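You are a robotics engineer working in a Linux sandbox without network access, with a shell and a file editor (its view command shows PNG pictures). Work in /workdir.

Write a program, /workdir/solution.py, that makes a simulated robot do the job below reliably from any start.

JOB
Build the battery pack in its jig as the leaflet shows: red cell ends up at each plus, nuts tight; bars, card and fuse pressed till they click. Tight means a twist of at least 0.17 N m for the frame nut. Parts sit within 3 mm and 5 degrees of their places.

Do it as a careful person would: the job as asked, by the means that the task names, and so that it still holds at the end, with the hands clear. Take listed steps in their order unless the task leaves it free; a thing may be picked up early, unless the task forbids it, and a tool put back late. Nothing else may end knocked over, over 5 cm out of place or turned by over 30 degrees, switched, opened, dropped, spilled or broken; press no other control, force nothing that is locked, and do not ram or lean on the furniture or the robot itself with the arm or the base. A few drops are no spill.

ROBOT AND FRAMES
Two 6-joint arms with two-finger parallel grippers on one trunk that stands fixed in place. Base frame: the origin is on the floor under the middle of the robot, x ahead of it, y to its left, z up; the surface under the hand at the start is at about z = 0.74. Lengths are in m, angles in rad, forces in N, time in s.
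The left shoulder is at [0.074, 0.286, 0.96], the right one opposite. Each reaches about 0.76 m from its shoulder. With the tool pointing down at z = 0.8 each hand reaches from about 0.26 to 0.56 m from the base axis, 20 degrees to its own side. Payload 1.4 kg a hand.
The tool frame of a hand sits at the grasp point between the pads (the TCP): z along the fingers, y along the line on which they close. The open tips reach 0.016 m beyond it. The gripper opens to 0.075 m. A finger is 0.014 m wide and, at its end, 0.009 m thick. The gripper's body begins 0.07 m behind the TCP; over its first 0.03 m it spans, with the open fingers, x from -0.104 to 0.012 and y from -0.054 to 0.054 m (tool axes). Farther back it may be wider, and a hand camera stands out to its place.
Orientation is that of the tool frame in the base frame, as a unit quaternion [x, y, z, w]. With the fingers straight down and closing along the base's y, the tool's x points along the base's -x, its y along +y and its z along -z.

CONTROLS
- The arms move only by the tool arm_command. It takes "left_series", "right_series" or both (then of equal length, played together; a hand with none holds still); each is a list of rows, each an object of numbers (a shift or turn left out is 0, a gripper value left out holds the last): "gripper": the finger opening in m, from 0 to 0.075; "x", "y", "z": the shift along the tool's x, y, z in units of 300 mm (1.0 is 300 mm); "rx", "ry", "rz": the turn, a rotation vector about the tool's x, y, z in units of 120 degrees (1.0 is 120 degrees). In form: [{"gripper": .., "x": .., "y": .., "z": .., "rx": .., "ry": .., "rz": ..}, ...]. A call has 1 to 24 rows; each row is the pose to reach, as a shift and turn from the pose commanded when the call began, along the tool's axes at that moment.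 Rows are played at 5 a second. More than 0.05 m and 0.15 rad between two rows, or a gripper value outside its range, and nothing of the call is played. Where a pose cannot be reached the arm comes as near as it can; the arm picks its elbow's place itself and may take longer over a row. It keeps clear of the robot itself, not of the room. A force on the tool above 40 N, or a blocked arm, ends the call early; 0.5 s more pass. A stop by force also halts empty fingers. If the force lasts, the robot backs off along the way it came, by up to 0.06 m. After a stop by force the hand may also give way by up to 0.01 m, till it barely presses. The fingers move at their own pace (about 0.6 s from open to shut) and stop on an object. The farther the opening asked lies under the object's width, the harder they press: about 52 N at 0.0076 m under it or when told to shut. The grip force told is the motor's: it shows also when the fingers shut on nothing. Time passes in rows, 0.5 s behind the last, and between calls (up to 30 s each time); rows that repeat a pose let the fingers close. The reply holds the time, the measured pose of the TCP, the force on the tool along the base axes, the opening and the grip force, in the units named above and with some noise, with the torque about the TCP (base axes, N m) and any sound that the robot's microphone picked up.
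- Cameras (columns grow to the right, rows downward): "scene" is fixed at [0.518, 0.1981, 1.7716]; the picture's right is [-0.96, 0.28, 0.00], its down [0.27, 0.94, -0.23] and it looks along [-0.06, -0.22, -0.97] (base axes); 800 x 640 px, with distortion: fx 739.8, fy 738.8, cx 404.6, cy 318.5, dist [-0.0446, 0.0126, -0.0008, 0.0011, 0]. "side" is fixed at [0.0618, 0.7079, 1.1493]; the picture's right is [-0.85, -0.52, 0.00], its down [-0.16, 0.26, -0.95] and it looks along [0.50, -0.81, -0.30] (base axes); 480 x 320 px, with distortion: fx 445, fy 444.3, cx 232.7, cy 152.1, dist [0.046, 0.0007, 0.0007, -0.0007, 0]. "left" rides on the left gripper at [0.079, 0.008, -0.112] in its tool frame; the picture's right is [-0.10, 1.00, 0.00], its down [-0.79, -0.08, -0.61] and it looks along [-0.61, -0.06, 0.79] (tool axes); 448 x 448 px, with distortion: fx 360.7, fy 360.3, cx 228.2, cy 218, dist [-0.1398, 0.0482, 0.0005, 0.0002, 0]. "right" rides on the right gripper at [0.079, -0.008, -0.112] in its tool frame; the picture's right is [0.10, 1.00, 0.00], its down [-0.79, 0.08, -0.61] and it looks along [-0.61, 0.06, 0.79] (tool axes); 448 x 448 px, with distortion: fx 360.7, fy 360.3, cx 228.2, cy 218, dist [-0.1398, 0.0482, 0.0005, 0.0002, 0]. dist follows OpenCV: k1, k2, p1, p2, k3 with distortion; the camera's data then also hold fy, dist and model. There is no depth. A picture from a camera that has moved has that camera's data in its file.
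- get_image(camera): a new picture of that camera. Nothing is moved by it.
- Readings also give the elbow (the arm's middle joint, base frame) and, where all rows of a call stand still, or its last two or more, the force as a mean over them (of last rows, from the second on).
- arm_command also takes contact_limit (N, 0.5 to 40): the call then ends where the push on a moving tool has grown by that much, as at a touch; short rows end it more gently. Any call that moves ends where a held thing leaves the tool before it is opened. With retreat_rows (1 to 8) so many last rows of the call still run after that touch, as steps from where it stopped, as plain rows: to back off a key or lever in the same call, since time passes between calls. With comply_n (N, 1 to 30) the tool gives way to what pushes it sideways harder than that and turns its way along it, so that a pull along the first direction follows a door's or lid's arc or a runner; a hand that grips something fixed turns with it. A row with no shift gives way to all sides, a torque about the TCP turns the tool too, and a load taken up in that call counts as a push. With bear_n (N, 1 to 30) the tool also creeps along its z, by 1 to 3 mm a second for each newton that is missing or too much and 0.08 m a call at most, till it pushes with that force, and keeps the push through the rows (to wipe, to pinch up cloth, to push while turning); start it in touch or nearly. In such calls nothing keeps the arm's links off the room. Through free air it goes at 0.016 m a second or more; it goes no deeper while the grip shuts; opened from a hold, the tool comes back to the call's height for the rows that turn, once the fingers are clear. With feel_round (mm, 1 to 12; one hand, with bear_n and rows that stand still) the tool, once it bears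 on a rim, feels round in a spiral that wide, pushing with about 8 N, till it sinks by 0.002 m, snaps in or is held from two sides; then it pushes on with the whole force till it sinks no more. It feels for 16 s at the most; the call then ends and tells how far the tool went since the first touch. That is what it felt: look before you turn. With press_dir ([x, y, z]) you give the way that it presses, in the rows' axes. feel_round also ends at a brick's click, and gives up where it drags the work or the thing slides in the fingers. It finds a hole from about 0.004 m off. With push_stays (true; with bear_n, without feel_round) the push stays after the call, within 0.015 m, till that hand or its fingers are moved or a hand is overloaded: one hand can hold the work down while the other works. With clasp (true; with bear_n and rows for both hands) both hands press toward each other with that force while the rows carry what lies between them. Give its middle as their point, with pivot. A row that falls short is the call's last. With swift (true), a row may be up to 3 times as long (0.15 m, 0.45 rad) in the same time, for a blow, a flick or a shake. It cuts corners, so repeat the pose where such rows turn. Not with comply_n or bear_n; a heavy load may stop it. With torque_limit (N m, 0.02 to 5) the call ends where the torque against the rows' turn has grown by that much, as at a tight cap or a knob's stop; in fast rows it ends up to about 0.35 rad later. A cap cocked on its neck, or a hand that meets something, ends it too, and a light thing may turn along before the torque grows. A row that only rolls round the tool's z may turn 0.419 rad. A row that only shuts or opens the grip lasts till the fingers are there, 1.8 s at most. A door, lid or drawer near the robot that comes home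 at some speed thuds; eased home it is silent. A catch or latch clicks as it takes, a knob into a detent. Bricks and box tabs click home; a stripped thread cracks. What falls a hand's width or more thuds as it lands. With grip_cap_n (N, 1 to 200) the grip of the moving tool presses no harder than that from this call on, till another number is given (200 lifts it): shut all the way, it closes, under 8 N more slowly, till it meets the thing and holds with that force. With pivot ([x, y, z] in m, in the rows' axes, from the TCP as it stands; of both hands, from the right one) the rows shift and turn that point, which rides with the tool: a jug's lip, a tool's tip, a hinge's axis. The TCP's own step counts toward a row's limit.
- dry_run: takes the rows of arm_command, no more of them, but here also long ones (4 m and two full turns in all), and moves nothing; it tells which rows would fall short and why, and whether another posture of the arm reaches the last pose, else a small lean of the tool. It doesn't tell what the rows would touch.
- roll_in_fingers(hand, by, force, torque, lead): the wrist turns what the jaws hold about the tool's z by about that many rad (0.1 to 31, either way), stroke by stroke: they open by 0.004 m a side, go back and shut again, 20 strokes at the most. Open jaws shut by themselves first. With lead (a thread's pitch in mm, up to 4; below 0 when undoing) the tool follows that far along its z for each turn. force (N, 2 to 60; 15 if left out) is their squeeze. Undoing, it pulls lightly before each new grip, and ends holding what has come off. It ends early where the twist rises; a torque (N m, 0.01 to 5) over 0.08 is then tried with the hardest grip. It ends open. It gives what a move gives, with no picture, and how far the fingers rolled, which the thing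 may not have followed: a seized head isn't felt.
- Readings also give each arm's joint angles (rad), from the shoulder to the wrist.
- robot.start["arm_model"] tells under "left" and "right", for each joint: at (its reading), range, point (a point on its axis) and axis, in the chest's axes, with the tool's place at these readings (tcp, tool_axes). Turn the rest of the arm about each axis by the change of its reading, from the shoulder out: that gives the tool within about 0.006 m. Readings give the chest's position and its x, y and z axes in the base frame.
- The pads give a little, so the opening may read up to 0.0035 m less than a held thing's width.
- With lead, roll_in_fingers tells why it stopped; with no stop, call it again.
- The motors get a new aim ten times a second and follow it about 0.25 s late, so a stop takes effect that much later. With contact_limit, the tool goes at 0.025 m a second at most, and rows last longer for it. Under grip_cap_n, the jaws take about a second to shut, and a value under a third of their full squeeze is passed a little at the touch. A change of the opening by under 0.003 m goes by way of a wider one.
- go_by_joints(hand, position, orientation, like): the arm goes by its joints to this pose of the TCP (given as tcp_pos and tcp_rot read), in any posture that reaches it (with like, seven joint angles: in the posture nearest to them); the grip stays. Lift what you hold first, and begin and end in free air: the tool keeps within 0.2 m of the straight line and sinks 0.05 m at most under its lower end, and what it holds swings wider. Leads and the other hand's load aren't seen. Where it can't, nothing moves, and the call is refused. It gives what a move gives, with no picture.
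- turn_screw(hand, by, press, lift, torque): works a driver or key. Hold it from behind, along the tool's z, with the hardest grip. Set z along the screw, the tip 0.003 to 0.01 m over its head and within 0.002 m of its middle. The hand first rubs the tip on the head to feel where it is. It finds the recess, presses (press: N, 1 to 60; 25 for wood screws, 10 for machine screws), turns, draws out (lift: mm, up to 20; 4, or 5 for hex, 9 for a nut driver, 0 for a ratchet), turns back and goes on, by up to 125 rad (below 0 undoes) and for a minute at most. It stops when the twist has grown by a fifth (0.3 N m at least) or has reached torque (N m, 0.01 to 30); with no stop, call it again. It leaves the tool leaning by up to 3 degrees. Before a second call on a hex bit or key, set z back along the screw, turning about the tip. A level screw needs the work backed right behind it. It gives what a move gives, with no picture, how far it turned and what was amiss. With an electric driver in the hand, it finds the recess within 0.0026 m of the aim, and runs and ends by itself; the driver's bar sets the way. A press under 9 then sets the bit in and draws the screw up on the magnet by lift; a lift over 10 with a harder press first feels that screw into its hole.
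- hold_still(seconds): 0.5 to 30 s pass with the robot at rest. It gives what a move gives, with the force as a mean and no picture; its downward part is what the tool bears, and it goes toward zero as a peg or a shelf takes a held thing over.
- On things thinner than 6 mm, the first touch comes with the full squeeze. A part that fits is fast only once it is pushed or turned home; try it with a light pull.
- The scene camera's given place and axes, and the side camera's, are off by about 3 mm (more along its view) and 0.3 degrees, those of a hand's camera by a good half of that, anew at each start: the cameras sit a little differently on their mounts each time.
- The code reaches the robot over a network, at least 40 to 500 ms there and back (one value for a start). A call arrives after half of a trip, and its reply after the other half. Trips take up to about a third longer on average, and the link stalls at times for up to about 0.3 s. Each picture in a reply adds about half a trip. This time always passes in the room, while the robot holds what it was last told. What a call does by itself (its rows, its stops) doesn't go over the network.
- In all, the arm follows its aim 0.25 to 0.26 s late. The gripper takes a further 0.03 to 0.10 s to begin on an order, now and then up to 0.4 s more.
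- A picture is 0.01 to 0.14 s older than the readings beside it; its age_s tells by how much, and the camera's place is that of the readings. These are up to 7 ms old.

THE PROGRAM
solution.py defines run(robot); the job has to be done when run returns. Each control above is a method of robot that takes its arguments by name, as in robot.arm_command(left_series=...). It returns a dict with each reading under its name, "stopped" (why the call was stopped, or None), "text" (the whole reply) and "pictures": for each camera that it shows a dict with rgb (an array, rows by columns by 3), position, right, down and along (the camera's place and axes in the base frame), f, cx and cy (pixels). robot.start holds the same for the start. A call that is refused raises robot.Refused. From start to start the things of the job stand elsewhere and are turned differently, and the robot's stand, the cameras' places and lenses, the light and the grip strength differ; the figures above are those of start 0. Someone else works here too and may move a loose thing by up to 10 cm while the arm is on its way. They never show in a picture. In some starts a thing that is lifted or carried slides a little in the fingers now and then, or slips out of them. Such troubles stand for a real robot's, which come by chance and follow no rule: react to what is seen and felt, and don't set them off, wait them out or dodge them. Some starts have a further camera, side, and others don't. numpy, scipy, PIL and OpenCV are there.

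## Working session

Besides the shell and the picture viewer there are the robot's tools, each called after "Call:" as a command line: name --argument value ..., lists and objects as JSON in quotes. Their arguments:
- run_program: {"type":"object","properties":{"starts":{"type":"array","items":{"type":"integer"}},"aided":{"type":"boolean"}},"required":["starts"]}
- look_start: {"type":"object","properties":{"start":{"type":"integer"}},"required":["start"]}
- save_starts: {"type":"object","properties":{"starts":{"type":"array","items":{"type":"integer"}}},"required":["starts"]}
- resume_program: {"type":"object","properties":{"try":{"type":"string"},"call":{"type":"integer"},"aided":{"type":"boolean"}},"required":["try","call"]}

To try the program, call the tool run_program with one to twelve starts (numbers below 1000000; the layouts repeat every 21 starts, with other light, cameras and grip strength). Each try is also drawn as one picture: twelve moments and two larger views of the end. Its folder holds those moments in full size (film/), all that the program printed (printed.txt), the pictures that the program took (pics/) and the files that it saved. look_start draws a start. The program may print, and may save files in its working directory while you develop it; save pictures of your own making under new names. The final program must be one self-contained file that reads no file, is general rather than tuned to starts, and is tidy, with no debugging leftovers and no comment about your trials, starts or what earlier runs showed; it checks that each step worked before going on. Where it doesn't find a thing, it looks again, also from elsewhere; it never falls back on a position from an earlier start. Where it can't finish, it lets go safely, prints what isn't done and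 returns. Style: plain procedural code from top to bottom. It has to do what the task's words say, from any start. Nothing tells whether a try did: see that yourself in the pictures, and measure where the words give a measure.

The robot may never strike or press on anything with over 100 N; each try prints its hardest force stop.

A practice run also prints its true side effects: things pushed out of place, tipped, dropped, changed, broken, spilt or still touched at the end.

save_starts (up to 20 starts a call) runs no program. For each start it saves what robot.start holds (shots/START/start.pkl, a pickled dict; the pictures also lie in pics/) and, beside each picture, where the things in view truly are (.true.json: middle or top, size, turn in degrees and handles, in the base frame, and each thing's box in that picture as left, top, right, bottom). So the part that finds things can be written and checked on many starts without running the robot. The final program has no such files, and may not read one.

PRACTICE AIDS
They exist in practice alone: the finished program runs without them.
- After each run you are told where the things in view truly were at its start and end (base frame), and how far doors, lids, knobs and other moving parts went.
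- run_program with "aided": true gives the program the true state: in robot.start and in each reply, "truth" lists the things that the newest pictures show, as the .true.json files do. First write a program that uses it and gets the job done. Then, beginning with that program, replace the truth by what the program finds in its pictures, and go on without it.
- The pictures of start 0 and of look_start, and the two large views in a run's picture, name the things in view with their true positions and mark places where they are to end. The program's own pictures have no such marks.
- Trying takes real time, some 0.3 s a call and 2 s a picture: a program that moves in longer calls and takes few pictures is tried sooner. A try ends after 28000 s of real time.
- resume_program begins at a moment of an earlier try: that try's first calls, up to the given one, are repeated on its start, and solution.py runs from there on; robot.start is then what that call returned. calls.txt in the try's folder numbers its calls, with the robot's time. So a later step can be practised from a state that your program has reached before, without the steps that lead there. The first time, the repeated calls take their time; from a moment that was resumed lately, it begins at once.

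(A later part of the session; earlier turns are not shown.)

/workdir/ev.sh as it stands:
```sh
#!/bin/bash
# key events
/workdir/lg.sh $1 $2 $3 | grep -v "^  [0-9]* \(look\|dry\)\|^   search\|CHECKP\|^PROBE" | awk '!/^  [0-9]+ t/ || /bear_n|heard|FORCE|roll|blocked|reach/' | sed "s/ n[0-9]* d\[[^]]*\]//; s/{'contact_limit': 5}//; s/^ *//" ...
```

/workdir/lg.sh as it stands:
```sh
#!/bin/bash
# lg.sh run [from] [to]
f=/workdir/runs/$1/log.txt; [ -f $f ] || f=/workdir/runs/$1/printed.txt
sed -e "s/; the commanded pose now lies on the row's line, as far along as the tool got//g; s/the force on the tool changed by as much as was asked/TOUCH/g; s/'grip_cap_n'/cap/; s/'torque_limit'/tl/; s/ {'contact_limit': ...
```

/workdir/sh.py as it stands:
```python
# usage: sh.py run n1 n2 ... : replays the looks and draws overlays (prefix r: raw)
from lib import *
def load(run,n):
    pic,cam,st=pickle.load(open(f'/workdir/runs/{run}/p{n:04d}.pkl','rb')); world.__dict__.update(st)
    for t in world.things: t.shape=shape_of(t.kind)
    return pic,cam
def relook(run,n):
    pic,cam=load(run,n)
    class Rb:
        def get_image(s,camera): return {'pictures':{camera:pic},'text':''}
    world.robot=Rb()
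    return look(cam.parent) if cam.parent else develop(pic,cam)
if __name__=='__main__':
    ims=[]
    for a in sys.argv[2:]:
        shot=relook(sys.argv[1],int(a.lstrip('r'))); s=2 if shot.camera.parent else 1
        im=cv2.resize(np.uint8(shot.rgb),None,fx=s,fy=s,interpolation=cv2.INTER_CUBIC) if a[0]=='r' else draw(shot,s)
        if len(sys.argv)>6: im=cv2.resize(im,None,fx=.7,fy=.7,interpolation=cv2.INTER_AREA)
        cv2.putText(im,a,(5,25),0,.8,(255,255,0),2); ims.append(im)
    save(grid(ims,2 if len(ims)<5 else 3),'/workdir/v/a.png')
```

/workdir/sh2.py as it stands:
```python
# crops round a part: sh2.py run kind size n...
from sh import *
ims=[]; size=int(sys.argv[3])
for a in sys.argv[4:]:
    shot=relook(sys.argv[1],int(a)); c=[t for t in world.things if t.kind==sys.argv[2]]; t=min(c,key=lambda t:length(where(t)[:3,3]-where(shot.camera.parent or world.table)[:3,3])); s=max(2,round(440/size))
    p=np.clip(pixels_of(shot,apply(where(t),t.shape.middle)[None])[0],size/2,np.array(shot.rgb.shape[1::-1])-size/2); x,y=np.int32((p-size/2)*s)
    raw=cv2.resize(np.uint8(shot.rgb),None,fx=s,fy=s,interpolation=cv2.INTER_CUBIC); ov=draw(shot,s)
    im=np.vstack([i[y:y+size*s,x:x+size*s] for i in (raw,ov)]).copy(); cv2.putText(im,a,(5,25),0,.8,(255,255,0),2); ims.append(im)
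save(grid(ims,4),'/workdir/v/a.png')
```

View /workdir/v/a.png

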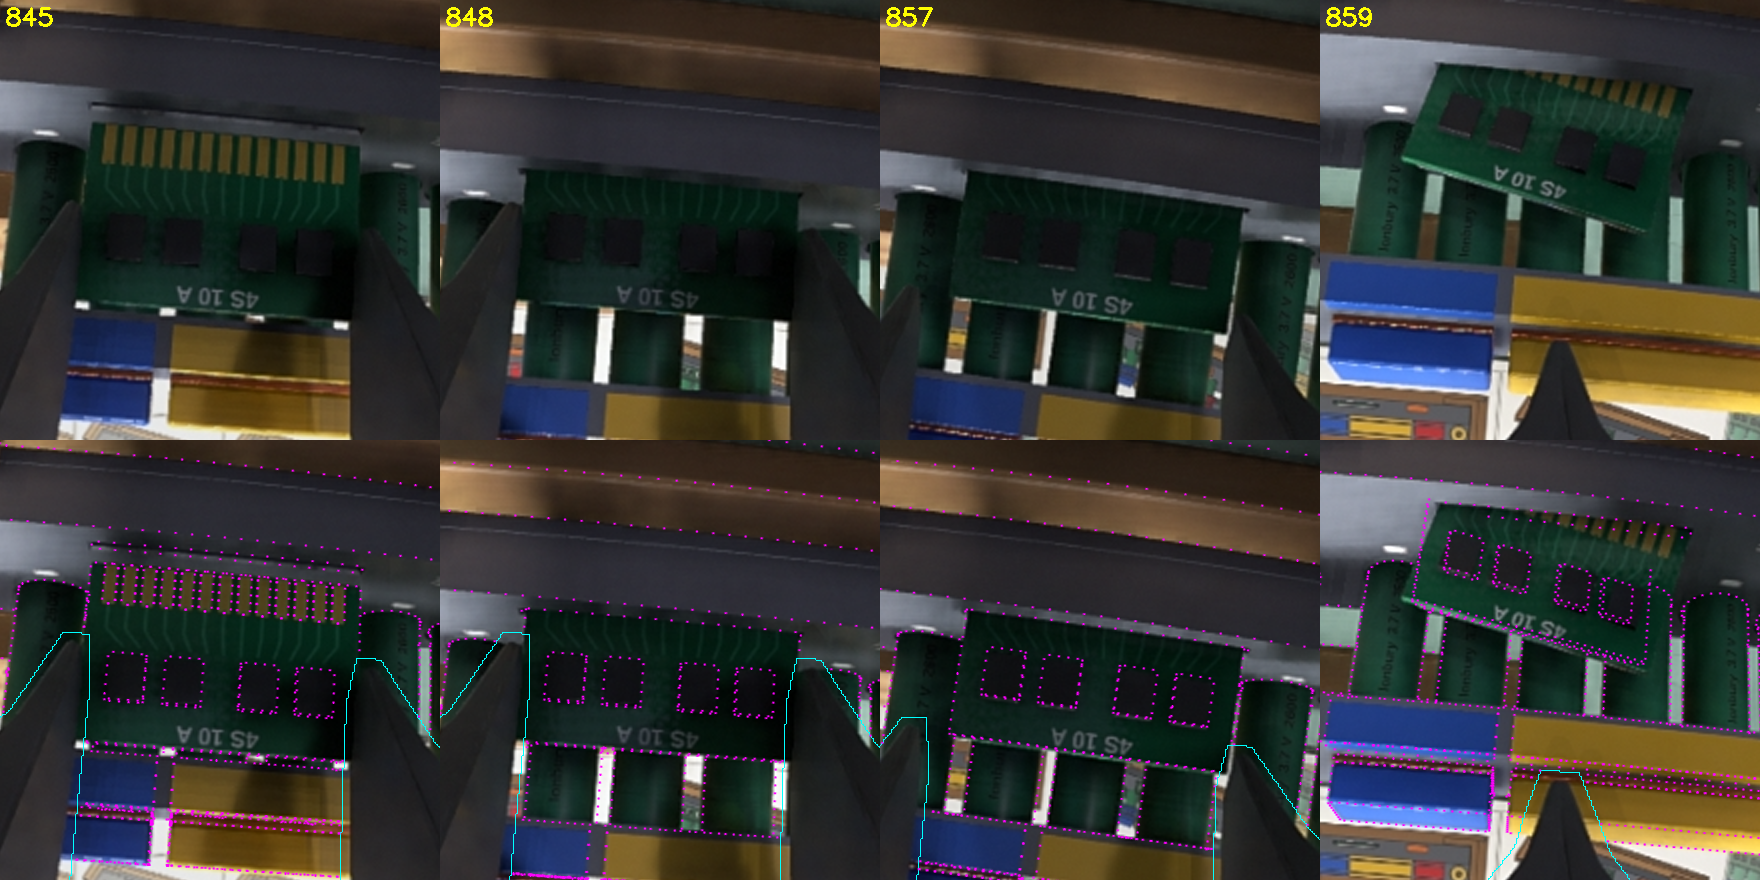

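```bash
cd /workdir; W=150 ./ev.sh 032_start302 | sed -n '/SEAT nut 225/,$p' | grep -v "^AIM\|^CLEAR" | head -130
```

```text
SEAT nut 225 real 1587
PICK w16 to holder lean 0.00 blue bar right at[540.8 -129.2 736.5] cost 1.6 legs 1 pitch 20/20 pad[0.0 0 17.5]
SLID blue bar 1.4
lower blue bar [-0.7 -0.5 6.4] -> [-0.3 0.9 5.2][0.3 -0.1 -0.3]
516 t948 r got[-0.1 -1.4 -0.8] F[-2.2 -0.2 8.2] gap14.6 {'bear_n': 8, 'feel_round': 4}   [0.0, -0.0002, 0]
bear_down blue bar [-0.3 0.9 5.2] -> [0.2 1.1 5.2][1.1 -1.2 -0.3]
in? False blue bar out 6.1 [-0.7 1.1 5.7][0.7 -1.1 -0.2]
lower blue bar [0.3 0.1 7.5] -> [-0.5 0.1 6.0][0.1 0.1 0]
528 t977 r got[-0.3 -0.6 -0.7] F[1.8 0.6 9.1] gap14.6 {'bear_n': 8, 'feel_round': 4}   [-0.0001, -0.0003, -0.0001]
bear_down blue bar [-0.5 0.1 6.0] -> [0.3 0.4 5.7][0.7 -1.3 -0.2]
in? False blue bar out 6.6 [-0.6 0.6 6.2][0.7 -1.2 -0.2]
lower blue bar [-0.8 -0.1 8.2] -> [-2.0 -0.4 5.9][-0.2 0.2 0.2]
539 t1005 r got[-0.2 -0.2 -0.9] F[-1.6 -1.7 8.4] gap14.6 {'bear_n': 8, 'feel_round': 4}   [0.0, -0.0003, 0]
bear_down blue bar [-2.0 -0.4 5.9] -> [-1.2 -0.2 6.0][0.5 -0.4 0]
in? False blue bar out 6.5 [-2.2 0.6 6.4][0.2 -0.4 0]
lower blue bar [1.0 0.1 7.6] -> [1.4 -0.8 6.1][-0.1 -0.2 0]
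553 t1036 r got[-0.7 0.4 -0.8] F[-1.9 -0.2 10.5] gap14.6 {'bear_n': 8, 'feel_round': 4}   [-0.0001, -0.0002, 0]
bear_down blue bar [1.4 -0.8 6.1] -> [1.5 0 5.9][0.7 -1.4 0.1]
in? False blue bar out 6.7 [0.8 0.4 6.3][0.7 -1.4 -0.1]
lower blue bar [-0.3 1.1 8.5] -> [0.9 1.3 5.9][0.1 0.1 0]
565 t1064 r got[-0.7 0.1 -0.6] F[0.9 -2.0 9.3] gap14.6 {'bear_n': 8, 'feel_round': 4}   [0.0, -0.0003, 0.0001]
bear_down blue bar [0.9 1.3 5.9] -> [1.3 2.1 6.1][0.8 -0.9 -0.2]
in? False blue bar out 6.7 [-0.1 3.0 6.4][0.6 -0.8 -0.3]
lower blue bar [1.6 -0.1 8.2] -> [1.3 0 5.9][0 -0.2 0.4]
582 t1098 r got[0.0 -1.4 -0.6] F[-1.7 0.3 11.1] gap14.6 {'bear_n': 8, 'feel_round': 4}   [-0.0001, -0.0002, 0]
bear_down blue bar [1.3 0 5.9] -> [1.9 0.1 6.0][1.0 -1.2 0.4]
in? False blue bar out 6.8 [0.6 1.2 6.4][0.8 -1.1 0.5]
TROUBLE the blue bar does not go into its place
PUT blue bar [400.0 -120.0 736.5]
lower blue bar [-1.0 -0.3 9.8] -> [0.7 0.2 1.7][0 -0.2 -0.3]
PICK w16 to holder lean 0.00 blue bar right at[400.0 -120.0 736.6] cost 0.1 legs 1 pitch 15/15 pad[0.0 0 15.0]
lower blue bar [-0.1 0.2 5.7] -> [0.9 -0.7 1.3][-0.3 -0.4 0.4]
in? True blue bar out 1.9 [0.1 -0.1 1.6][-0.6 -0.4 0.5]
619 t1151 r got[1.1 -2.1 -1.6] F[-2.8 -0.3 2.5] gap14.7 {'bear_n': 20, 'feel_round': 3} SANK  [0.0, -0.0004, -0.0008] heard: snap SAN
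bear_down blue bar [0.1 -0.1 1.6] -> [1.1 -1.3 0][-0.7 -0.9 0.5]
SEAT blue 253 real 2032
PICK w16 to holder lean 0.00 yellow bar right at[571.5 -402.0 736.6] cost 1.1 legs 1 pitch 25/25 pad[0.0 0 15.0]
lower yellow bar [0.0 -0.3 6.5] -> [0.9 0.1 0.8][-0.2 -0.2 0.4]
in? True yellow bar out 1.1 [0.1 1.1 1.0][0.1 -0.2 0.4]
643 t1188 r got[1.2 -1.7 -1.4] F[-3.2 -1.8 1.8] gap14.7 {'bear_n': 20, 'feel_round': 3} SANK  [-0.0001, -0.0004, -0.0008] heard: snap
bear_down yellow bar [0.1 1.1 1.0] -> [2.1 -0.6 0][0.1 -0.4 0.4]
SEAT yell 40 real 2089
PICK w16 to holder lean 0.00 red bar left at[372.0 110.6 736.6] cost 0.3 legs 1 pitch 15/15 pad[0.0 0 15.0]
lower red bar [0.3 0.2 6.4] -> [-0.6 -0.2 1.6][-0.4 -0.1 -0.1]
SLID red bar 1.4
in? False red bar out 3.5 [0.3 1.2 3.4][-0.3 0 0.1]
lower red bar [0.1 -0.1 6.9] -> [-0.3 1.1 2.3][0 -0.2 0.1]
in? True red bar out 2.8 [-0.4 1.7 2.8][0 -0.1 0.1]
683 t1243 l got[-1.2 -1.2 -1.6] F[-0.2 1.1 3.6] gap14.3 {'bear_n': 20, 'feel_round': 3} SANK  [0.0004, -0.0003, -0.0008] heard: snap 
bear_down red bar [-0.4 1.7 2.8] -> [-1.9 0.9 1.3][1.5 0.2 -0.1]
SEAT red  53 real 2174
PICK w6 to holder lean -0.16 card right at[448.4 -397.7 739.5] cost 48.3 legs 1 pitch 5/5 pad[0.0 0 35.5]
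lower card [0.5 0.1 17.1] -> [1.4 0.7 5.9][0.2 -9.7 -0.4]
in? True card out 6.1 [-0.5 1.2 5.6][-0.3 -9.4 -0.3]
in? True card out 1.7 [-0.5 0 1.4][-0.5 0.5 0.5]
THUMB card left z [ 0.17  0.   -0.98] x [0.98 0.   0.17]
724 t1318 l got[0.6 -1.0 -3.1] F[0.1 1.3 1.4] gap0.2 {'contact_limit': 7} TOUCH heard: snap TOUCH
SEAT card 75 real 2271
PICK w28 to card rack lean -0.17 fuse right at[384.0 -262.8 740.8] cost 34.1 legs 1 pitch -25/65 pad[7.6 0 22.0]
PUT fuse [449.1 -397.8 742.1]
lower fuse [-1.7 -0.2 14.1] -> [-0.6 -0.1 10.2][0.1 9.1 0.2]
in? False fuse out 11.8 [-0.4 0.4 11.3][0 8.9 0.5]
lower fuse [-3.2 -0.4 14.3] -> [-1.0 -0.8 10.6][-0.4 8.8 0]
in? False fuse out 11.8 [-0.8 -0.1 11.2][-0.2 8.8 0.3]
lower fuse [-0.3 -0.2 15.3] -> [1.0 -1.5 5.4][-0.4 8.7 -0.3]
in? True fuse out 6.7 [1.7 -0.9 6.1][-0.2 8.7 -0.1]
PICK w9 to holder lean -0.17 fuse right at[448.7 -398.3 742.6] cost 48.6 legs 1 pitch 5/5 pad[0.0 0 29.0]
lower fuse [0.7 0.4 14.7] -> [0.6 -0.7 8.4][-0.4 -9.4 0.1]
in? True fuse out 9.4 [-0.9 -1.0 8.7][-0.6 -9.3 0]
in? True fuse out 4.1 [-1.8 -0.2 3.8][0.1 -3.6 0.7]
THUMB fuse left z [-0.17 -0.03 -0.98] x [ 0.97  0.17 -0.17]
816 t1463 l got[-5.1 -0.2 -7.7] F[-5.1 1.7 25.7] gap0.2 {'bear_n': 25} 
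TROUBLE the fuse is not fast in its place
in? True fuse out 6.1 [-2.1 -1.1 5.8][-0.1 -3.9 0.4]
THUMB fuse left z [ 0.17  0.   -0.98] x [0.98 0.   0.17]
834 t1488 l got[14.7 1.0 -9.0] F[-10.4 4.9 26.7] gap0.2 {'bear_n': 25} 
TROUBLE the fuse is not fast in its place
in? True fuse out 7.0 [-3.7 -1.0 6.6][-0.3 -5.1 1.1]
THUMB fuse left z [-0.16 -0.06 -0.98] x [ 0.93  0.34 -0.17]
851 t1511 l got[-2.2 0.6 -36.3] F[-4.3 1.9 25.7] gap0.2 {'bear_n': 25} 
in? False fuse out 7.0 [-3.7 -1.0 6.6][-0.4 -5.0 1.1]
TROUBLE the fuse is not fast in its place
in? True fuse out 7.0 [-3.7 -1.0 6.6][-0.4 -5.0 1.1]
THUMB fuse left z [-0. -0. -1.] x [ 0.98  0.17 -0.  ]
LOSE fuse [295.1 -65.6 760.8]
866 t1532 l got[-0.1 0.4 -25.1] F[-8.1 1.9 25.1] gap0.2 {'bear_n': 25} 
TROUBLE the fuse is not fast in its place
in? False fuse out -1.4 [-37.0 43.4 -4.4][-11.3 56.7 -7.8]
FETCH fuse 0.32
LOSE fuse [261.8 -22.0 750.5]
TROUBLE the fingers missed the fuse
in? False fuse out 5.3 [3.0 46.7 4.7][3.2 -89.9 3.3]
PICK w28 to node lean 0.00 fuse left at[301.9 -18.5 759.7] cost 48.2 legs 2 pitch 5/5 pad[5.2 0 26.0]
LOSE fuse [301.9 -18.5 759.7]
TROUBLE the fingers missed the fuse
in? False fuse out -1.6 [45.7 -171.5 -1.9][68.0 -70.0 68.1]
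PICK w28 to card rack lean 0.00 fuse right at[346.6 -236.5 752.9] cost 27.4 legs 1 pitch -35/55 pad[5.2 0 26.0]
983 t1860 r got[-3.9 -0.7 0.2] F[-1.1 -0.2 1.0] gap13.3  FORCE 40 N  FORCE 40 N
LOSE fuse [346.5 -228.9 753.0]
TROUBLE the fingers missed the fuse
in? False fuse out 5.4 [42.8 -175.6 5.0][68.4 -69.8 68.5]
PICK w28 to card rack lean 0.00 fuse right at[344.0 -241.1 760.0] cost 30.8 legs 1 pitch -35/55 pad[0.0 0 26.0]
TROUBLE the fuse is not where it was
in? False fuse out 5.4 [42.6 -164.9 5.0][70.2 -68.7 70.3]
PICK w28 to card rack lean -0.17 fuse right at[343.6 -230.5 760.0] cost 33.4 legs 1 pitch -20/70 pad[3.0 0 26.0]
LOSE fuse [345.0 -227.4 760.1]
TROUBLE the fingers missed the fuse
in? False fuse out 10.6 [107.5 -95.0 10.0][127.3 0.5 126.0]
PICK w28 to node lean 0.00 fuse right at[407.8 -159.9 765.2] cost 42.2 legs 2 pitch 4/5 pad[5.2 0 22.0]
LOSE fuse [407.8 -159.9 765.2]
TROUBLE the fuse is not where it was
in? False fuse out 5.3 [43.1 -175.6 4.9][68.3 -69.9 68.3]
PICK w28 to card rack lean 0.00 fuse right at[344.2 -241.2 760.1] cost 35.8 legs 1 pitch -35/55 pad[0.0 0 26.0]
TROUBLE the fuse is not where it was
in? False fuse out 5.3 [42.9 -164.8 4.9][70.2 -68.7 70.2]
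PICK w28 to card rack lean -0.17 fuse right at[344.0 -230.5 760.1] cost 38.4 legs 1 pitch -20/70 pad[3.0 0 26.0]
LOSE fuse [345.6 -226.8 760.1]
TROUBLE the fingers missed the fuse
TROUBLE no fuse is to be seen
in? False fuse out 5.2 [35.2 61.6 4.6][-68.5 -69.9 -68.5]
PICK w28 to holder lean -0.27 fuse left at[334.1 -4.1 759.9] cost 30.2 legs 1 pitch 60/-30 pad[7.6 0 26.0]
LOSE fuse [331.7 12.3 759.3]
TROUBLE the fingers missed the fuse
TROUBLE no fuse is to be seen
in? False fuse out -2.1 [-37.0 44.5 -5.3][82.3 16.6 149.9]
PICK w28 to node lean 0.00 fuse right at[262.0 -22.0 750.4] cost 54.2 legs 2 pitch -3/30 pad[7.6 0 26.0]
1214 t2426 r got[5.2 0.2 -10.7] F[-0.8 -2.0 0.9] gap38.0   right hand out of reach, approached as far as the arm can: row 2 (ro
1215 t2427 r got[-0.6 0.8 -2.3] F[-0.2 -0.3 0.9] gap38.0   right hand out of reach, approached as far as the arm can: row 1 (row
1216 t2427 r got[0.3 0 -2.0] F[0.4 -0.5 0.2] gap38.0   right hand out of reach, approached as far as the arm can: row 1 (row 1:
1217 t2428 r got[-0.7 0.7 -1.2] F[-0.8 -3.1 1.5] gap38.0   right hand out of reach, approached as far as the arm can: row 1 (ro
```

```bash
cd /workdir; export OMP_NUM_THREADS=1; W=170 ./lg.sh 032_start302 790 838 | grep -v "^  [0-9]* t.* n[23] "; python sh2.py 032_start302 fuse 160 $(grep -o "^  [0-9]* look" runs/032_start302/log.txt | awk '$1>795 && $1<845 {print $1}' | head -12 | tr '\n' ' '); grep -n "fuse\|holder" src/b_parts.py
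```

```text
  791 t1414 r n4 d[0.1 0.1 39.9] got[0.4 -1.5 38.9] F[2.6 -0.1 -1.3] gap7.4  
  792 t1420 r n24 d[-110.3 283.8 82.0] got[-112.5 283.8 81.6] F[2.2 1.6 0.6] gap7.4  
  793 t1423 r n12 d[-49.9 53.3 -80.1] got[-49.1 53.9 -78.6] F[-0.1 0.4 1.3] gap7.4  
    AIM [0.0 0] 12.2
  794 look r hand [-1.8 1.3 1.6 -0.3 -0.1 -0.1] red bar 0.73/0.75[-0.3 0.4 -0.3 0 0.1 0] fuse 0.75/0.79[0.1 0.4 0 0.7 -0.1 0]
  796 look r hand [0.1 2.3 -1.2 -0.2 0.1 0] fuse 0.73/0.78[0.0 0 0 0 0 0]
  800 t1431 r n10 d[-0.1 0.1 -11.9] got[-0.2 -1.0 -6.2] F[1.0 0.8 1.5] gap7.4 TOUCH TOUCH
  801 t1432 r n5 d[0 0 -5.7] got[0.1 0 -0.1] F[1.5 1.9 0.6] gap7.4 TOUCH TOUCH
      lower fuse [0.7 0.4 14.7] -> [0.6 -0.7 8.4][-0.4 -9.4 0.1]
  802 look r hand [0.1 1.2 -0.6 0 0.2 0.1] fuse 0.87/0.70[-0.1 0 0 0 0.1 0]
      in? True fuse out 9.4 [-0.9 -1.0 8.7][-0.6 -9.3 0]
  805 look r hand [-0.3 2.3 -0.1 -0.5 0 0.3] fuse 0.75/0.78[-1.8 -0.2 1.8 0.1 -3.6 0.7]
      in? True fuse out 4.1 [-1.8 -0.2 3.8][0.1 -3.6 0.7]
THUMB fuse left z [-0.17 -0.03 -0.98] x [ 0.97  0.17 -0.17]
  806 t1442 r n22 d[-90.1 -460.5 158.7] got[-87.4 -461.0 159.5] F[0.1 -0.2 -1.2] gap14.7  
  807 t1447 l n24 d[187.3 -450.0 -82.7] got[186.7 -448.5 -83.3] F[-4.2 2.3 0.7] gap0.2  
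  808 t1450 l n9 d[-101.5 -140.5 -48.1] got[-102.8 -141.0 -46.3] F[-1.1 -0.5 0.1] gap0.2  
  809 look l hand [0.4 0.6 -2.1 -0.1 0.3 0.3] fuse 0.94/0.54[-0.2 -0.8 1.9 -0.1 -0.3 -0.2]
  810 t1452 l n4 d[-0.2 -1.4 -20.8] got[0.6 -2.1 -22.1] F[-0.6 0.8 0.2] gap0.2  
  811 look l hand [0.2 -0.7 -0.8 -0.1 -0.4 0.1] 
  814 t1456 l n7 d[-0.1 -0.1 -8.0] got[-0.4 -0.3 -1.1] F[-0.6 -0.8 2.6] gap0.2 TOUCH TOUCH
  815 t1458 l n6 d[-0.1 -0.1 -6.9] got[-1.0 -0.2 -0.1] F[0.8 -2.5 2.7] gap0.2 TOUCH TOUCH
  816 t1463 l n19 d[0.0 0 0] got[-5.1 -0.2 -7.7] F[-5.1 1.7 25.7] gap0.2 {'bear_n': 25} 
  822 look l hand [0.8 -0.6 -1.0 -0.2 -0.5 0] 
TROUBLE the fuse is not fast in its place
CLEAR HANDS
  823 t1470 l n4 d[0.4 0.7 40.1] got[0.8 -0.4 38.6] F[-0.3 0.4 -1.3] gap0.2  
      in? True fuse out 6.1 [-2.1 -1.1 5.8][-0.1 -3.9 0.4]
THUMB fuse left z [ 0.17  0.   -0.98] x [0.98 0.   0.17]
  824 t1472 l n5 d[8.2 5.8 -19.3] got[6.1 5.0 -15.1] F[0.2 -0.7 2.0] gap0.2  
  825 look l hand [1.0 -1.0 0.4 0.1 -0.1 0] holder 0.78/0.55[0.9 -0.2 0 0 0.1 0.1] card 0.77/0.57[0.3 0.3 0 0 -0.1 -0.1] fuse 0.80/0.92[-1.6 0.2 0.5 0 -1.0 0.5]
  826 t1474 l n4 d[-1.0 -0.8 -23.7] got[-1.6 -2.9 -24.7] F[0.9 1.0 1.8] gap0.2  
  827 look l hand [1.8 -1.3 -0.1 0.1 -0.1 -0.1] 
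  832 t1482 l n7 d[-0.1 -0.2 -8.0] got[1.9 0.4 -2.9] F[0.3 -2.0 1.9] gap0.2 TOUCH TOUCH
  833 t1483 l n4 d[-0.1 -0.1 -5.1] got[0.9 0.1 0.1] F[-0.1 1.6 0.3] gap0.2 TOUCH TOUCH
  834 t1488 l n19 d[0 0 0] got[14.7 1.0 -9.0] F[-10.4 4.9 26.7] gap0.2 {'bear_n': 25} 
49:    "holder": [box(28.1, 122, (0, 17.7), "grey"), box((-21, -17.3), (-65.6, -4.3), skin(17.7))]
67:    "fuse": [box(4.35, 14.2, (11.2, 30.6), "orange")]
```

View /workdir/v/a.png

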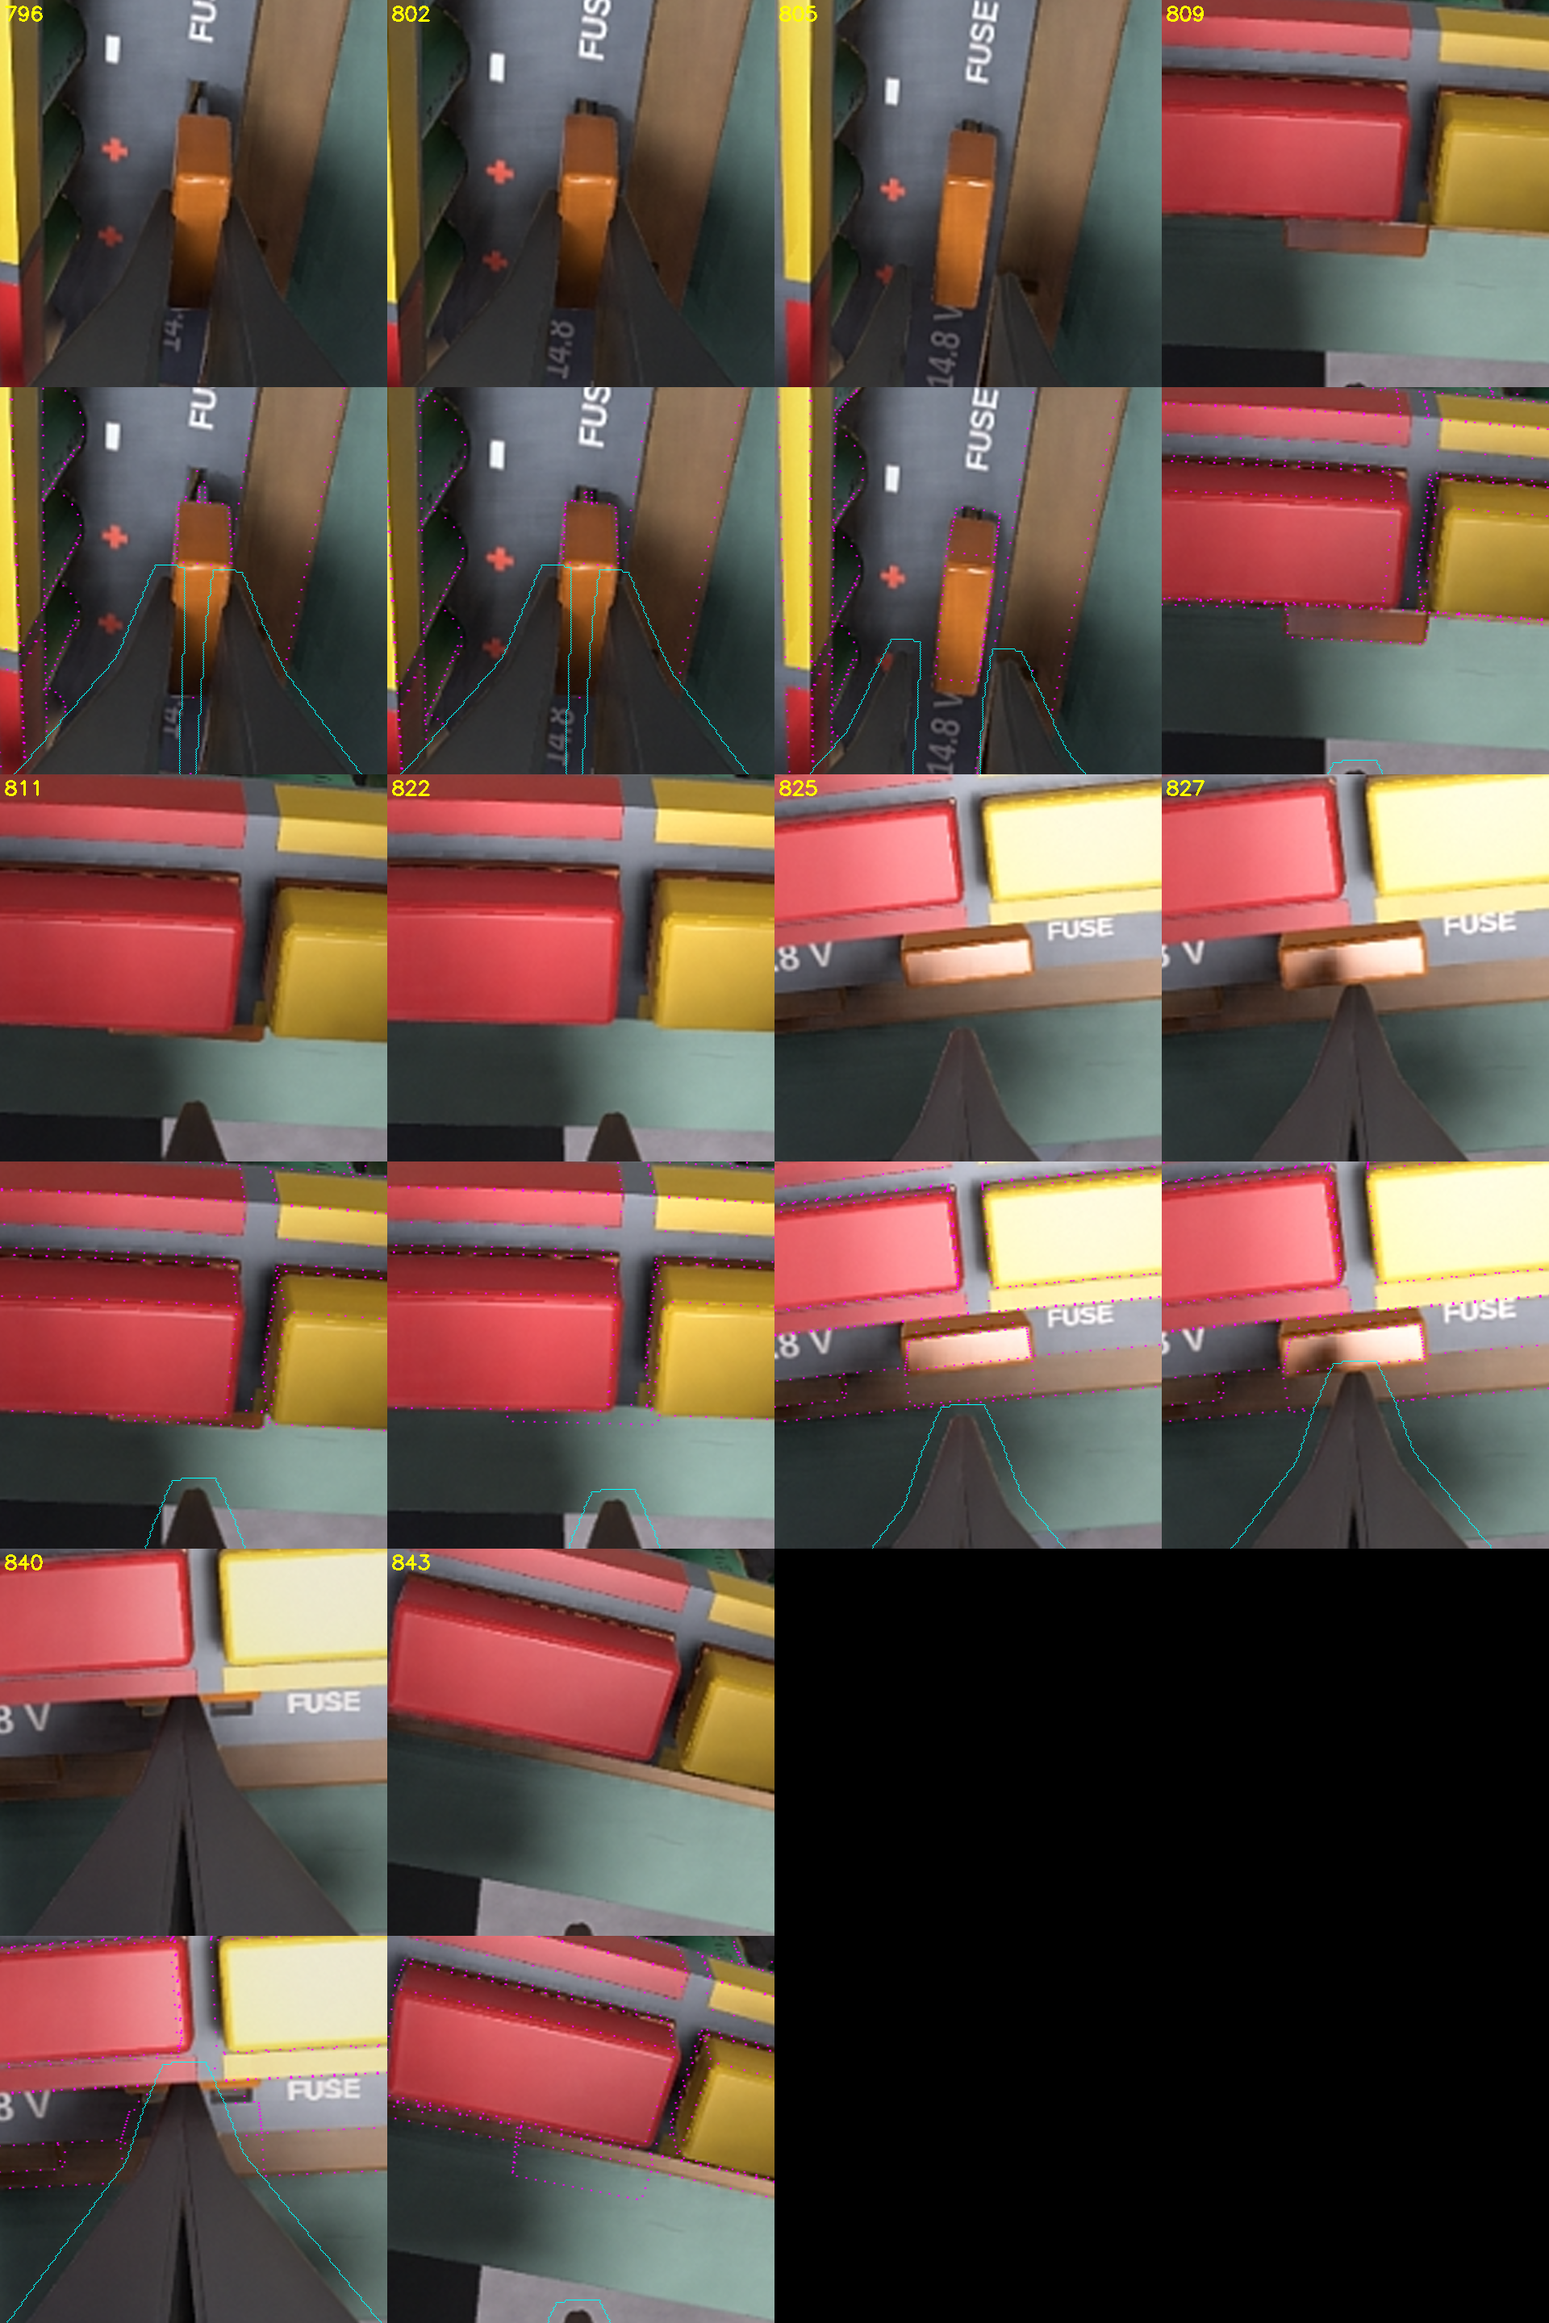

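```bash
cd /workdir; export OMP_NUM_THREADS=1; for r in $(ls runs | grep "^02[89]\|^03"); do W=140 ./ev.sh $r | awk -v r=$r '/^PICK/ {on=($0 ~ /to holder lean -?0\.[1-9].* fuse/); if(on) print r, $0; next} on && /^(lower|bear_down|THUMB|SEAT|TROUBLE|in\?)|snap/ {print "    " $0}' | head -16; done | cut -c1-125 | head -120; sed -n 40,75p src/b_parts.py
```

```text
028_start29 PICK w8 to holder lean 0.28 fuse right at[444.6 -424.4 743.7] cost 10.3 legs 1 pitch 5/5 pad[0.0 0 29.0]
    lower fuse [0.6 0.3 13.9] -> [0.9 -0.8 10.7][-0.3 -16.5 0.3]
    in? False fuse out 11.5 [-0.1 0.6 10.8][-0.1 -16.4 0.6]
    lower fuse [-1.3 -0.1 13.1] -> [-0.9 0 11.2][-0.3 -16.0 0.3]
    in? False fuse out 12.2 [-0.6 0.4 11.5][-0.4 -16.0 0.3]
029_start126 PICK w29 to holder lean 0.28 fuse right at[462.4 -268.5 739.9] cost 14.5 legs 1 pitch -5/85 pad[-5.2 0 22.0]
    TROUBLE the right arm was stopped: the arm was blocked (hand on something outside)
    TROUBLE there is no room to put the fuse down
029_start126 PICK w29 to holder lean -0.28 fuse right at[552.0 -379.4 741.7] cost 10.0 legs 1 pitch 25/25 pad[-3.0 0 22.0]
    TROUBLE the fuse is not where it was
029_start126 PICK w8 to holder lean 0.28 fuse right at[552.0 -379.4 741.7] cost 14.3 legs 1 pitch 15/15 pad[0.0 0 26.0]
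    TROUBLE the fingers missed the fuse
029_start126 PICK w8 to holder lean -0.28 fuse right at[552.1 -379.4 741.7] cost 11.6 legs 1 pitch 5/5 pad[0.0 0 29.0]
    TROUBLE the fingers missed the fuse
029_start126 PICK w8 to holder lean 0.28 fuse right at[552.1 -379.4 741.6] cost 11.8 legs 1 pitch 5/5 pad[0.0 0 29.0]
    TROUBLE the fingers missed the fuse
029_start126 PICK w8 to holder lean -0.28 fuse right at[552.1 -379.4 741.7] cost 15.0 legs 1 pitch 15/15 pad[0.0 0 26.0]
    TROUBLE the fingers missed the fuse
029_start126 PICK w29 to holder lean -0.28 fuse right at[552.1 -379.4 741.6] cost 15.1 legs 1 pitch 25/25 pad[-3.0 0 22.0]
    TROUBLE the fuse is not where it was
029_start126 PICK w8 to holder lean 0.28 fuse right at[552.2 -379.4 741.6] cost 15.4 legs 1 pitch 30/30 pad[0.0 0 29.0]
029_start131 PICK w29 to holder lean 0.28 fuse right at[342.7 -302.6 743.6] cost 15.5 legs 1 pitch -10/80 pad[-5.2 0 22.0]
    TROUBLE the fuse slipped out of the fingers
029_start131 PICK w8 to holder lean 0.28 fuse right at[488.0 -367.2 745.5] cost 9.9 legs 1 pitch 10/10 pad[0.0 0 26.0]
    TROUBLE the fuse is not where it was
029_start131 PICK w8 to holder lean -0.28 fuse right at[488.0 -367.2 745.5] cost 10.2 legs 1 pitch 5/5 pad[0.0 0 26.0]
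    TROUBLE the fingers missed the fuse
029_start131 PICK w8 to holder lean -0.28 fuse right at[488.0 -367.2 745.5] cost 10.5 legs 1 pitch 15/15 pad[0.0 0 26.0]
    TROUBLE the fingers missed the fuse
029_start131 PICK w8 to holder lean 0.28 fuse right at[488.0 -367.2 745.5] cost 10.5 legs 1 pitch 20/20 pad[0.0 0 29.0]
    TROUBLE the fingers missed the fuse
029_start131 PICK w8 to holder lean 0.28 fuse right at[488.0 -367.2 745.4] cost 10.9 legs 1 pitch -5/-5 pad[0.0 0 29.0]
    TROUBLE the fingers missed the fuse
029_start131 PICK w8 to holder lean -0.28 fuse right at[488.0 -367.2 745.4] cost 11.0 legs 1 pitch -5/-5 pad[0 0 29.0]
    TROUBLE the fingers missed the fuse
029_start131 PICK w8 to holder lean -0.28 fuse right at[488.0 -367.2 745.4] cost 11.7 legs 1 pitch 25/25 pad[0.0 0 29.0]
    TROUBLE the fingers missed the fuse
029_start134 PICK w8 to holder lean -0.28 fuse right at[451.6 -408.0 748.0] cost 10.3 legs 1 pitch 5/5 pad[0.0 0 29.0]
    lower fuse [0.6 0.4 14.6] -> [0.8 -0.6 8.9][-0.3 -16.1 0]
    in? False fuse out 9.9 [-1.2 -0.1 9.2][-0.3 -15.8 0.5]
    lower fuse [-1.2 -0.3 13.8] -> [0.5 0.4 9.5][-0.2 -16.6 0.2]
    in? False fuse out 10.2 [-1.1 -0.2 9.5][-0.3 -16.4 0.4]
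    lower fuse [1.6 0.7 14.6] -> [2.5 0.5 12.6][0.2 -16.4 0]
    in? False fuse out 13.3 [1.2 0.2 12.6][0.3 -16.2 0.1]
    lower fuse [0.4 1.1 14.8] -> [0.7 0.1 9.7][-0.4 -15.9 0.6]
    in? False fuse out 10.5 [-0.8 0.1 9.7][-0.5 -15.7 0.9]
    lower fuse [0.2 -1.6 15.1] -> [1.7 -0.7 12.2][0.4 -16.4 -0.2]
    in? False fuse out 13.5 [0.3 -0.7 12.8][0.4 -16.3 -0.2]
    lower fuse [-2.3 -0.8 15.4] -> [-1.0 -0.5 13.2][0.3 -16.5 0]
    in? False fuse out 13.9 [-3.1 -0.2 13.2][0.3 -16.3 0.3]
    lower fuse [2.7 -0.2 14.6] -> [4.6 0.5 13.3][0.0 -16.4 -0.1]
    in? False fuse out 14.0 [2.9 0.5 13.4][0.0 -16.2 0]
    TROUBLE the right hand is held up
030_start155 PICK w8 to holder lean -0.28 fuse right at[444.1 -415.0 745.2] cost 51.1 legs 1 pitch 10/10 pad[0.0 0 26.0]
    lower fuse [-0.1 0 15.5] -> [0.1 -0.4 9.6][-0.2 -10.6 0]
    bear_down fuse [0.1 -0.4 9.6] -> [0 -0.5 8.5][0.1 -11.8 0.2]
    lower fuse [0.7 -0.1 16.0] -> [0.6 0.1 9.0][-0.1 -10.4 0.1]
    bear_down fuse [0.6 0.1 9.0] -> [0.8 0.7 8.8][-0.1 -10.9 0]
    lower fuse [2.3 0.6 15.8] -> [1.9 0.7 15.7][0.1 -16.8 0]
    bear_down fuse [1.9 0.7 15.7] -> [3.5 2.0 14.4][0.8 -19.1 0.7]
    TROUBLE the right hand is held up
    lower fuse [-1.4 1.0 7.2] -> [-1.0 0.8 8.3][0.3 0.1 0]
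030_start155 PICK w8 to holder lean 0.28 fuse left at[405.4 -119.2 739.9] cost 49.9 legs 1 pitch 25/21 pad[0.0 0 29.0]
    lower fuse [0.7 -0.3 14.6] -> [0.7 -0.7 12.3][0.2 -16.0 -0.1]
    in? False fuse out 13.3 [0.7 -0.3 12.6][0.2 -15.8 -0.2]
    lower fuse [-1.3 -0.8 15.4] -> [-0.8 -1.3 11.6][-0.1 -16.3 -0.2]
    in? False fuse out 13.1 [0.1 -0.8 12.4][-0.2 -16.2 -0.4]
    lower fuse [1.6 -0.6 14.9] -> [4.4 -4.3 12.4][-0.8 -16.6 0.2]
    in? False fuse out 13.9 [4.8 -3.7 12.9][-0.9 -16.4 0.2]
030_start161 PICK w8 to holder lean 0.28 fuse right at[454.0 -397.0 742.9] cost 51.2 legs 1 pitch 5/5 pad[0.0 0 26.0]
    lower fuse [2.0 -1.3 15.8] -> [2.0 -1.3 12.4][-0.2 -10.5 0.3]
    bear_down fuse [2.0 -1.3 12.4] -> [3.6 -1.1 11.9][-0.7 -13.0 0]
    lower fuse [0.2 0 15.5] -> [-1.5 -0.9 15.0][-0.6 -9.4 0.2]
    bear_down fuse [-1.5 -0.9 15.0] -> [-0.7 -0.5 15.4][-0.5 -9.5 0]
    lower fuse [-0.5 -1.4 15.4] -> [-2.3 -1.8 15.0][-0.3 -15.0 0.8]
    bear_down fuse [-2.3 -1.8 15.0] -> [-1.3 -2.1 14.6][-0.6 -15.9 0.8]
    TROUBLE the right hand is held up
    lower fuse [1.1 0.4 8.1] -> [1.2 1.3 9.1][0.6 -0.6 -0.1]
030_start161 PICK w8 to holder lean 0.28 fuse right at[408.3 -98.6 737.2] cost 48.1 legs 1 pitch 11/10 pad[0.0 0 29.0]
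    lower fuse [-0.1 -0.9 14.5] -> [-0.7 -0.8 14.6][-0.3 -15.8 0.1]
    in? False fuse out 16.8 [-1.9 -2.6 16.2][0.1 -16.0 0.5]
    TROUBLE the right hand is held up
    TROUBLE the right hand is held up
    TROUBLE the right hand is held up
    TROUBLE the fuse cannot be reached
030_start176 PICK w8 to holder lean -0.28 fuse right at[459.4 -417.4 741.2] cost 48.3 legs 1 pitch 5/5 pad[0.0 0 29.0]
    lower fuse [0.4 1.3 16.1] -> [-0.1 0.7 17.3][-0.3 -10.4 0.3]
    bear_down fuse [-0.1 0.7 17.3] -> [0.3 -0.6 17.4][-0.3 -12.1 0.1]
    TROUBLE the right hand is held up
    lower fuse [-0.7 -0.1 13.1] -> [-1.5 -0.5 1.8][0 0.3 -0.4]
    in? True fuse out 1.3 [-0.6 0.2 1.2][0.2 0.1 -0.4]
030_start176 PICK w8 to holder lean -0.28 fuse right at[457.7 -416.8 741.0] cost 48.3 legs 1 pitch 15/15 pad[0.0 0 29.0]
    lower fuse [0.3 0.3 15.0] -> [-0.1 -0.3 12.1][0 -16.0 0.1]
    in? False fuse out 12.6 [0.7 -1.1 11.9][-0.3 -16.1 0.2]
    lower fuse [-0.3 1.0 15.5] -> [-0.1 1.0 11.3][0.2 -16.6 -0.3]
    in? False fuse out 11.9 [1.1 -0.6 11.3][0 -16.5 -0.4]
    lower fuse [2.1 0.2 14.9] -> [3.8 0.4 11.5][0.2 -16.2 -0.1]
    in? False fuse out 11.9 [4.6 0 11.2][0 -16.2 -0.1]
    lower fuse [0.3 1.5 13.7] -> [0.7 1.8 11.1][0.2 -16.1 -0.3]
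    in? False fuse out 11.3 [1.5 1.2 10.7][0.0 -15.9 -0.4]
    lower fuse [0.1 -0.8 14.3] -> [2.1 0.1 10.7][0.1 -16.2 -0.3]
030_start197 PICK w8 to holder lean -0.28 fuse right at[450.7 -412.5 741.8] cost 48.1 legs 1 pitch 0/-2 pad[0.0 0 26.0]
    lower fuse [1.1 0.5 15.4] -> [1.3 0.2 12.6][-0.2 -10.5 0.2]
    bear_down fuse [1.3 0.2 12.6] -> [2.2 1.2 13.2][-1.7 -13.3 0.6]
    lower fuse [3.4 1.5 16.8] -> [4.3 0.2 12.2][0.0 -10.9 0.2]
    bear_down fuse [4.3 0.2 12.2] -> [5.7 0.6 12.3][-0.2 -11.3 0.4]
    lower fuse [1.0 -1.9 15.3] -> [2.9 -2.8 11.9][-0.5 -16.8 0]
    bear_down fuse [2.9 -2.8 11.9] -> [4.4 -1.2 11.9][-1.0 -20.0 0.6]
    lower fuse [1.3 -1.0 15.7] -> [1.3 -1.7 12.1][0.1 -10.6 -0.3]
    bear_down fuse [1.3 -1.7 12.1] -> [2.9 -1.0 12.1][-1.4 -13.5 0.2]
    lower fuse [1.3 -0.3 14.9] -> [2.1 0.1 11.9][0 -10.4 0]
    bear_down fuse [2.1 0.1 11.9] -> [4.2 -0.6 11.6][-0.5 -11.1 0]
    lower fuse [0.8 -0.3 16.2] -> [2.2 -0.4 11.4][0.4 -10.9 -0.2]
    bear_down fuse [2.2 -0.4 11.4] -> [0.8 -1.5 11.5][-0.9 -12.3 0]
    lower fuse [0.0 -0.5 14.0] -> [0.3 -0.2 11.2][0 -10.3 0.1]
    in? False fuse out 11.8 [1.0 -1.6 11.2][-0.1 -10.3 0]
    lower fuse [-0.6 -0.6 14.2] -> [-0.6 -1.1 11.2][0.0 -10.4 0]
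030_start218 PICK w8 to holder lean -0.28 fuse right at[463.4 -412.9 743.3] cost 51.1 legs 1 pitch 10/8 pad[0.0 0 26.0]
    TROUBLE the right hand is held up
    TROUBLE the right hand is held up
STRIPES = (((47, 88), "red"), (43, "yellow"), ((-88, -47), "blue"))
SOLIDS = {
    "jig": [box(44.7, 144.6, (0, 11), "wood"), *screws(39.5, 139.3, 11)]
    + [box(37.8, (b * 123.7, b * 131.5), (11, 18), "wood") for b in BOTH]
    + [box((a * 29.4, a * 37.8), (b * 85.5, b * 123.7), (11, 18), "wood") for a in BOTH for b in BOTH],
    "cell rack": [box(50, 100.1, (0, 21.7), "wood"), *screws(44, 94, 21.7)]
    + [rod(x, y, 10.3, skin(21.7)) for x, y in RACK_HOLES],
    "card rack": [box(50, 40, (0, 16.9), "wood"), *screws(44, 34, 16.9), box((-26.9, -23.1), 31.8, skin(16.9))]
    + [box((27.5, 31.1), (b * 3.3, b * 12.8), skin(16.9)) for b in BOTH],
    "holder": [box(28.1, 122, (0, 17.7), "grey"), box((-21, -17.3), (-65.6, -4.3), skin(17.7))]
    + [box((-20.8, -17.6), (y - 4, y + 4), skin(17.7)) for y in (42.1, 58.1)]
    + [rod(ROW, y, 9.5, skin(17.7)) for y in POCKETS]
    + [rod(ROW, y, 6.45, (17.7, 61), "grey") for y in POSTS]
    + [rod(ROW, y, 2.9, (61, 88)) for y in POSTS],
    "frame": [box(15.15, 121.9, (0, 12.3), "grey")]
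    + [rod(0, y, 4.8, skin(12.3)) for y in POCKETS] + [rod(0, y, 3.8, skin(12.3)) for y in POSTS]
    + [box((a * 10.85, a * 15.25), y, skin(12.3), colour) for a in BOTH for y, colour in STRIPES]
    + [box(skin(a * 15.15), y, (0, 12.3), colour) for a in BOTH for y, colour in STRIPES],
    "plus cell": cell((58.1, 63.1), rod(0, 0, 8, skin(64.8), "red"), rod(0, 0, 3.5, skin(64.9))),
    "minus cell": cell((1.7, 6.7), rod(0, 0, 7.55, skin(64.8), "silver")),
    "nut": [rod(0, 0, 11.75, (5.9, 15.7), "brass"), rod(0, 0, 6.8, (0, 5.9)), rod(0, 0, 3.8, skin(15.7))],
    "blue bar": bar(2, "blue"),
    "yellow bar": bar(4, "yellow"),
    "red bar": bar(2, "red"),
    "card": [box(1, 30, (0, 39.8), "green"), box((1, 3.5), 27.5, (18.3, 38.9))]
    + [box(skin(-1), (y - 1.4, y + 1.4), (0, 9.25)) for y in 4.2 * np.arange(-6, 7) - 0.2]
    + [box((-3, -1), (y - 4, y + 4), (20.7, 30.8)) for y in (-20.1, -8, 8, 20.1)],
    "fuse": [box(4.35, 14.2, (11.2, 30.6), "orange")]
    + [box(0.5, (b * 4.7, b * 11.5), (0, 11.2), "silver") for b in BOTH],
}


def is_round(kind):
    return kind.endswith(("cell", "nut"))
```

```bash
cd /workdir; export OMP_NUM_THREADS=1; python sh2.py 032_start302 "blue bar" 200 $(grep -o "^  [0-9]* look" runs/032_start302/log.txt | awk '$1>500 && $1<521 {print $1}' | tail -3 | tr '\n' ' ') 618
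```

```text
(no output)
```

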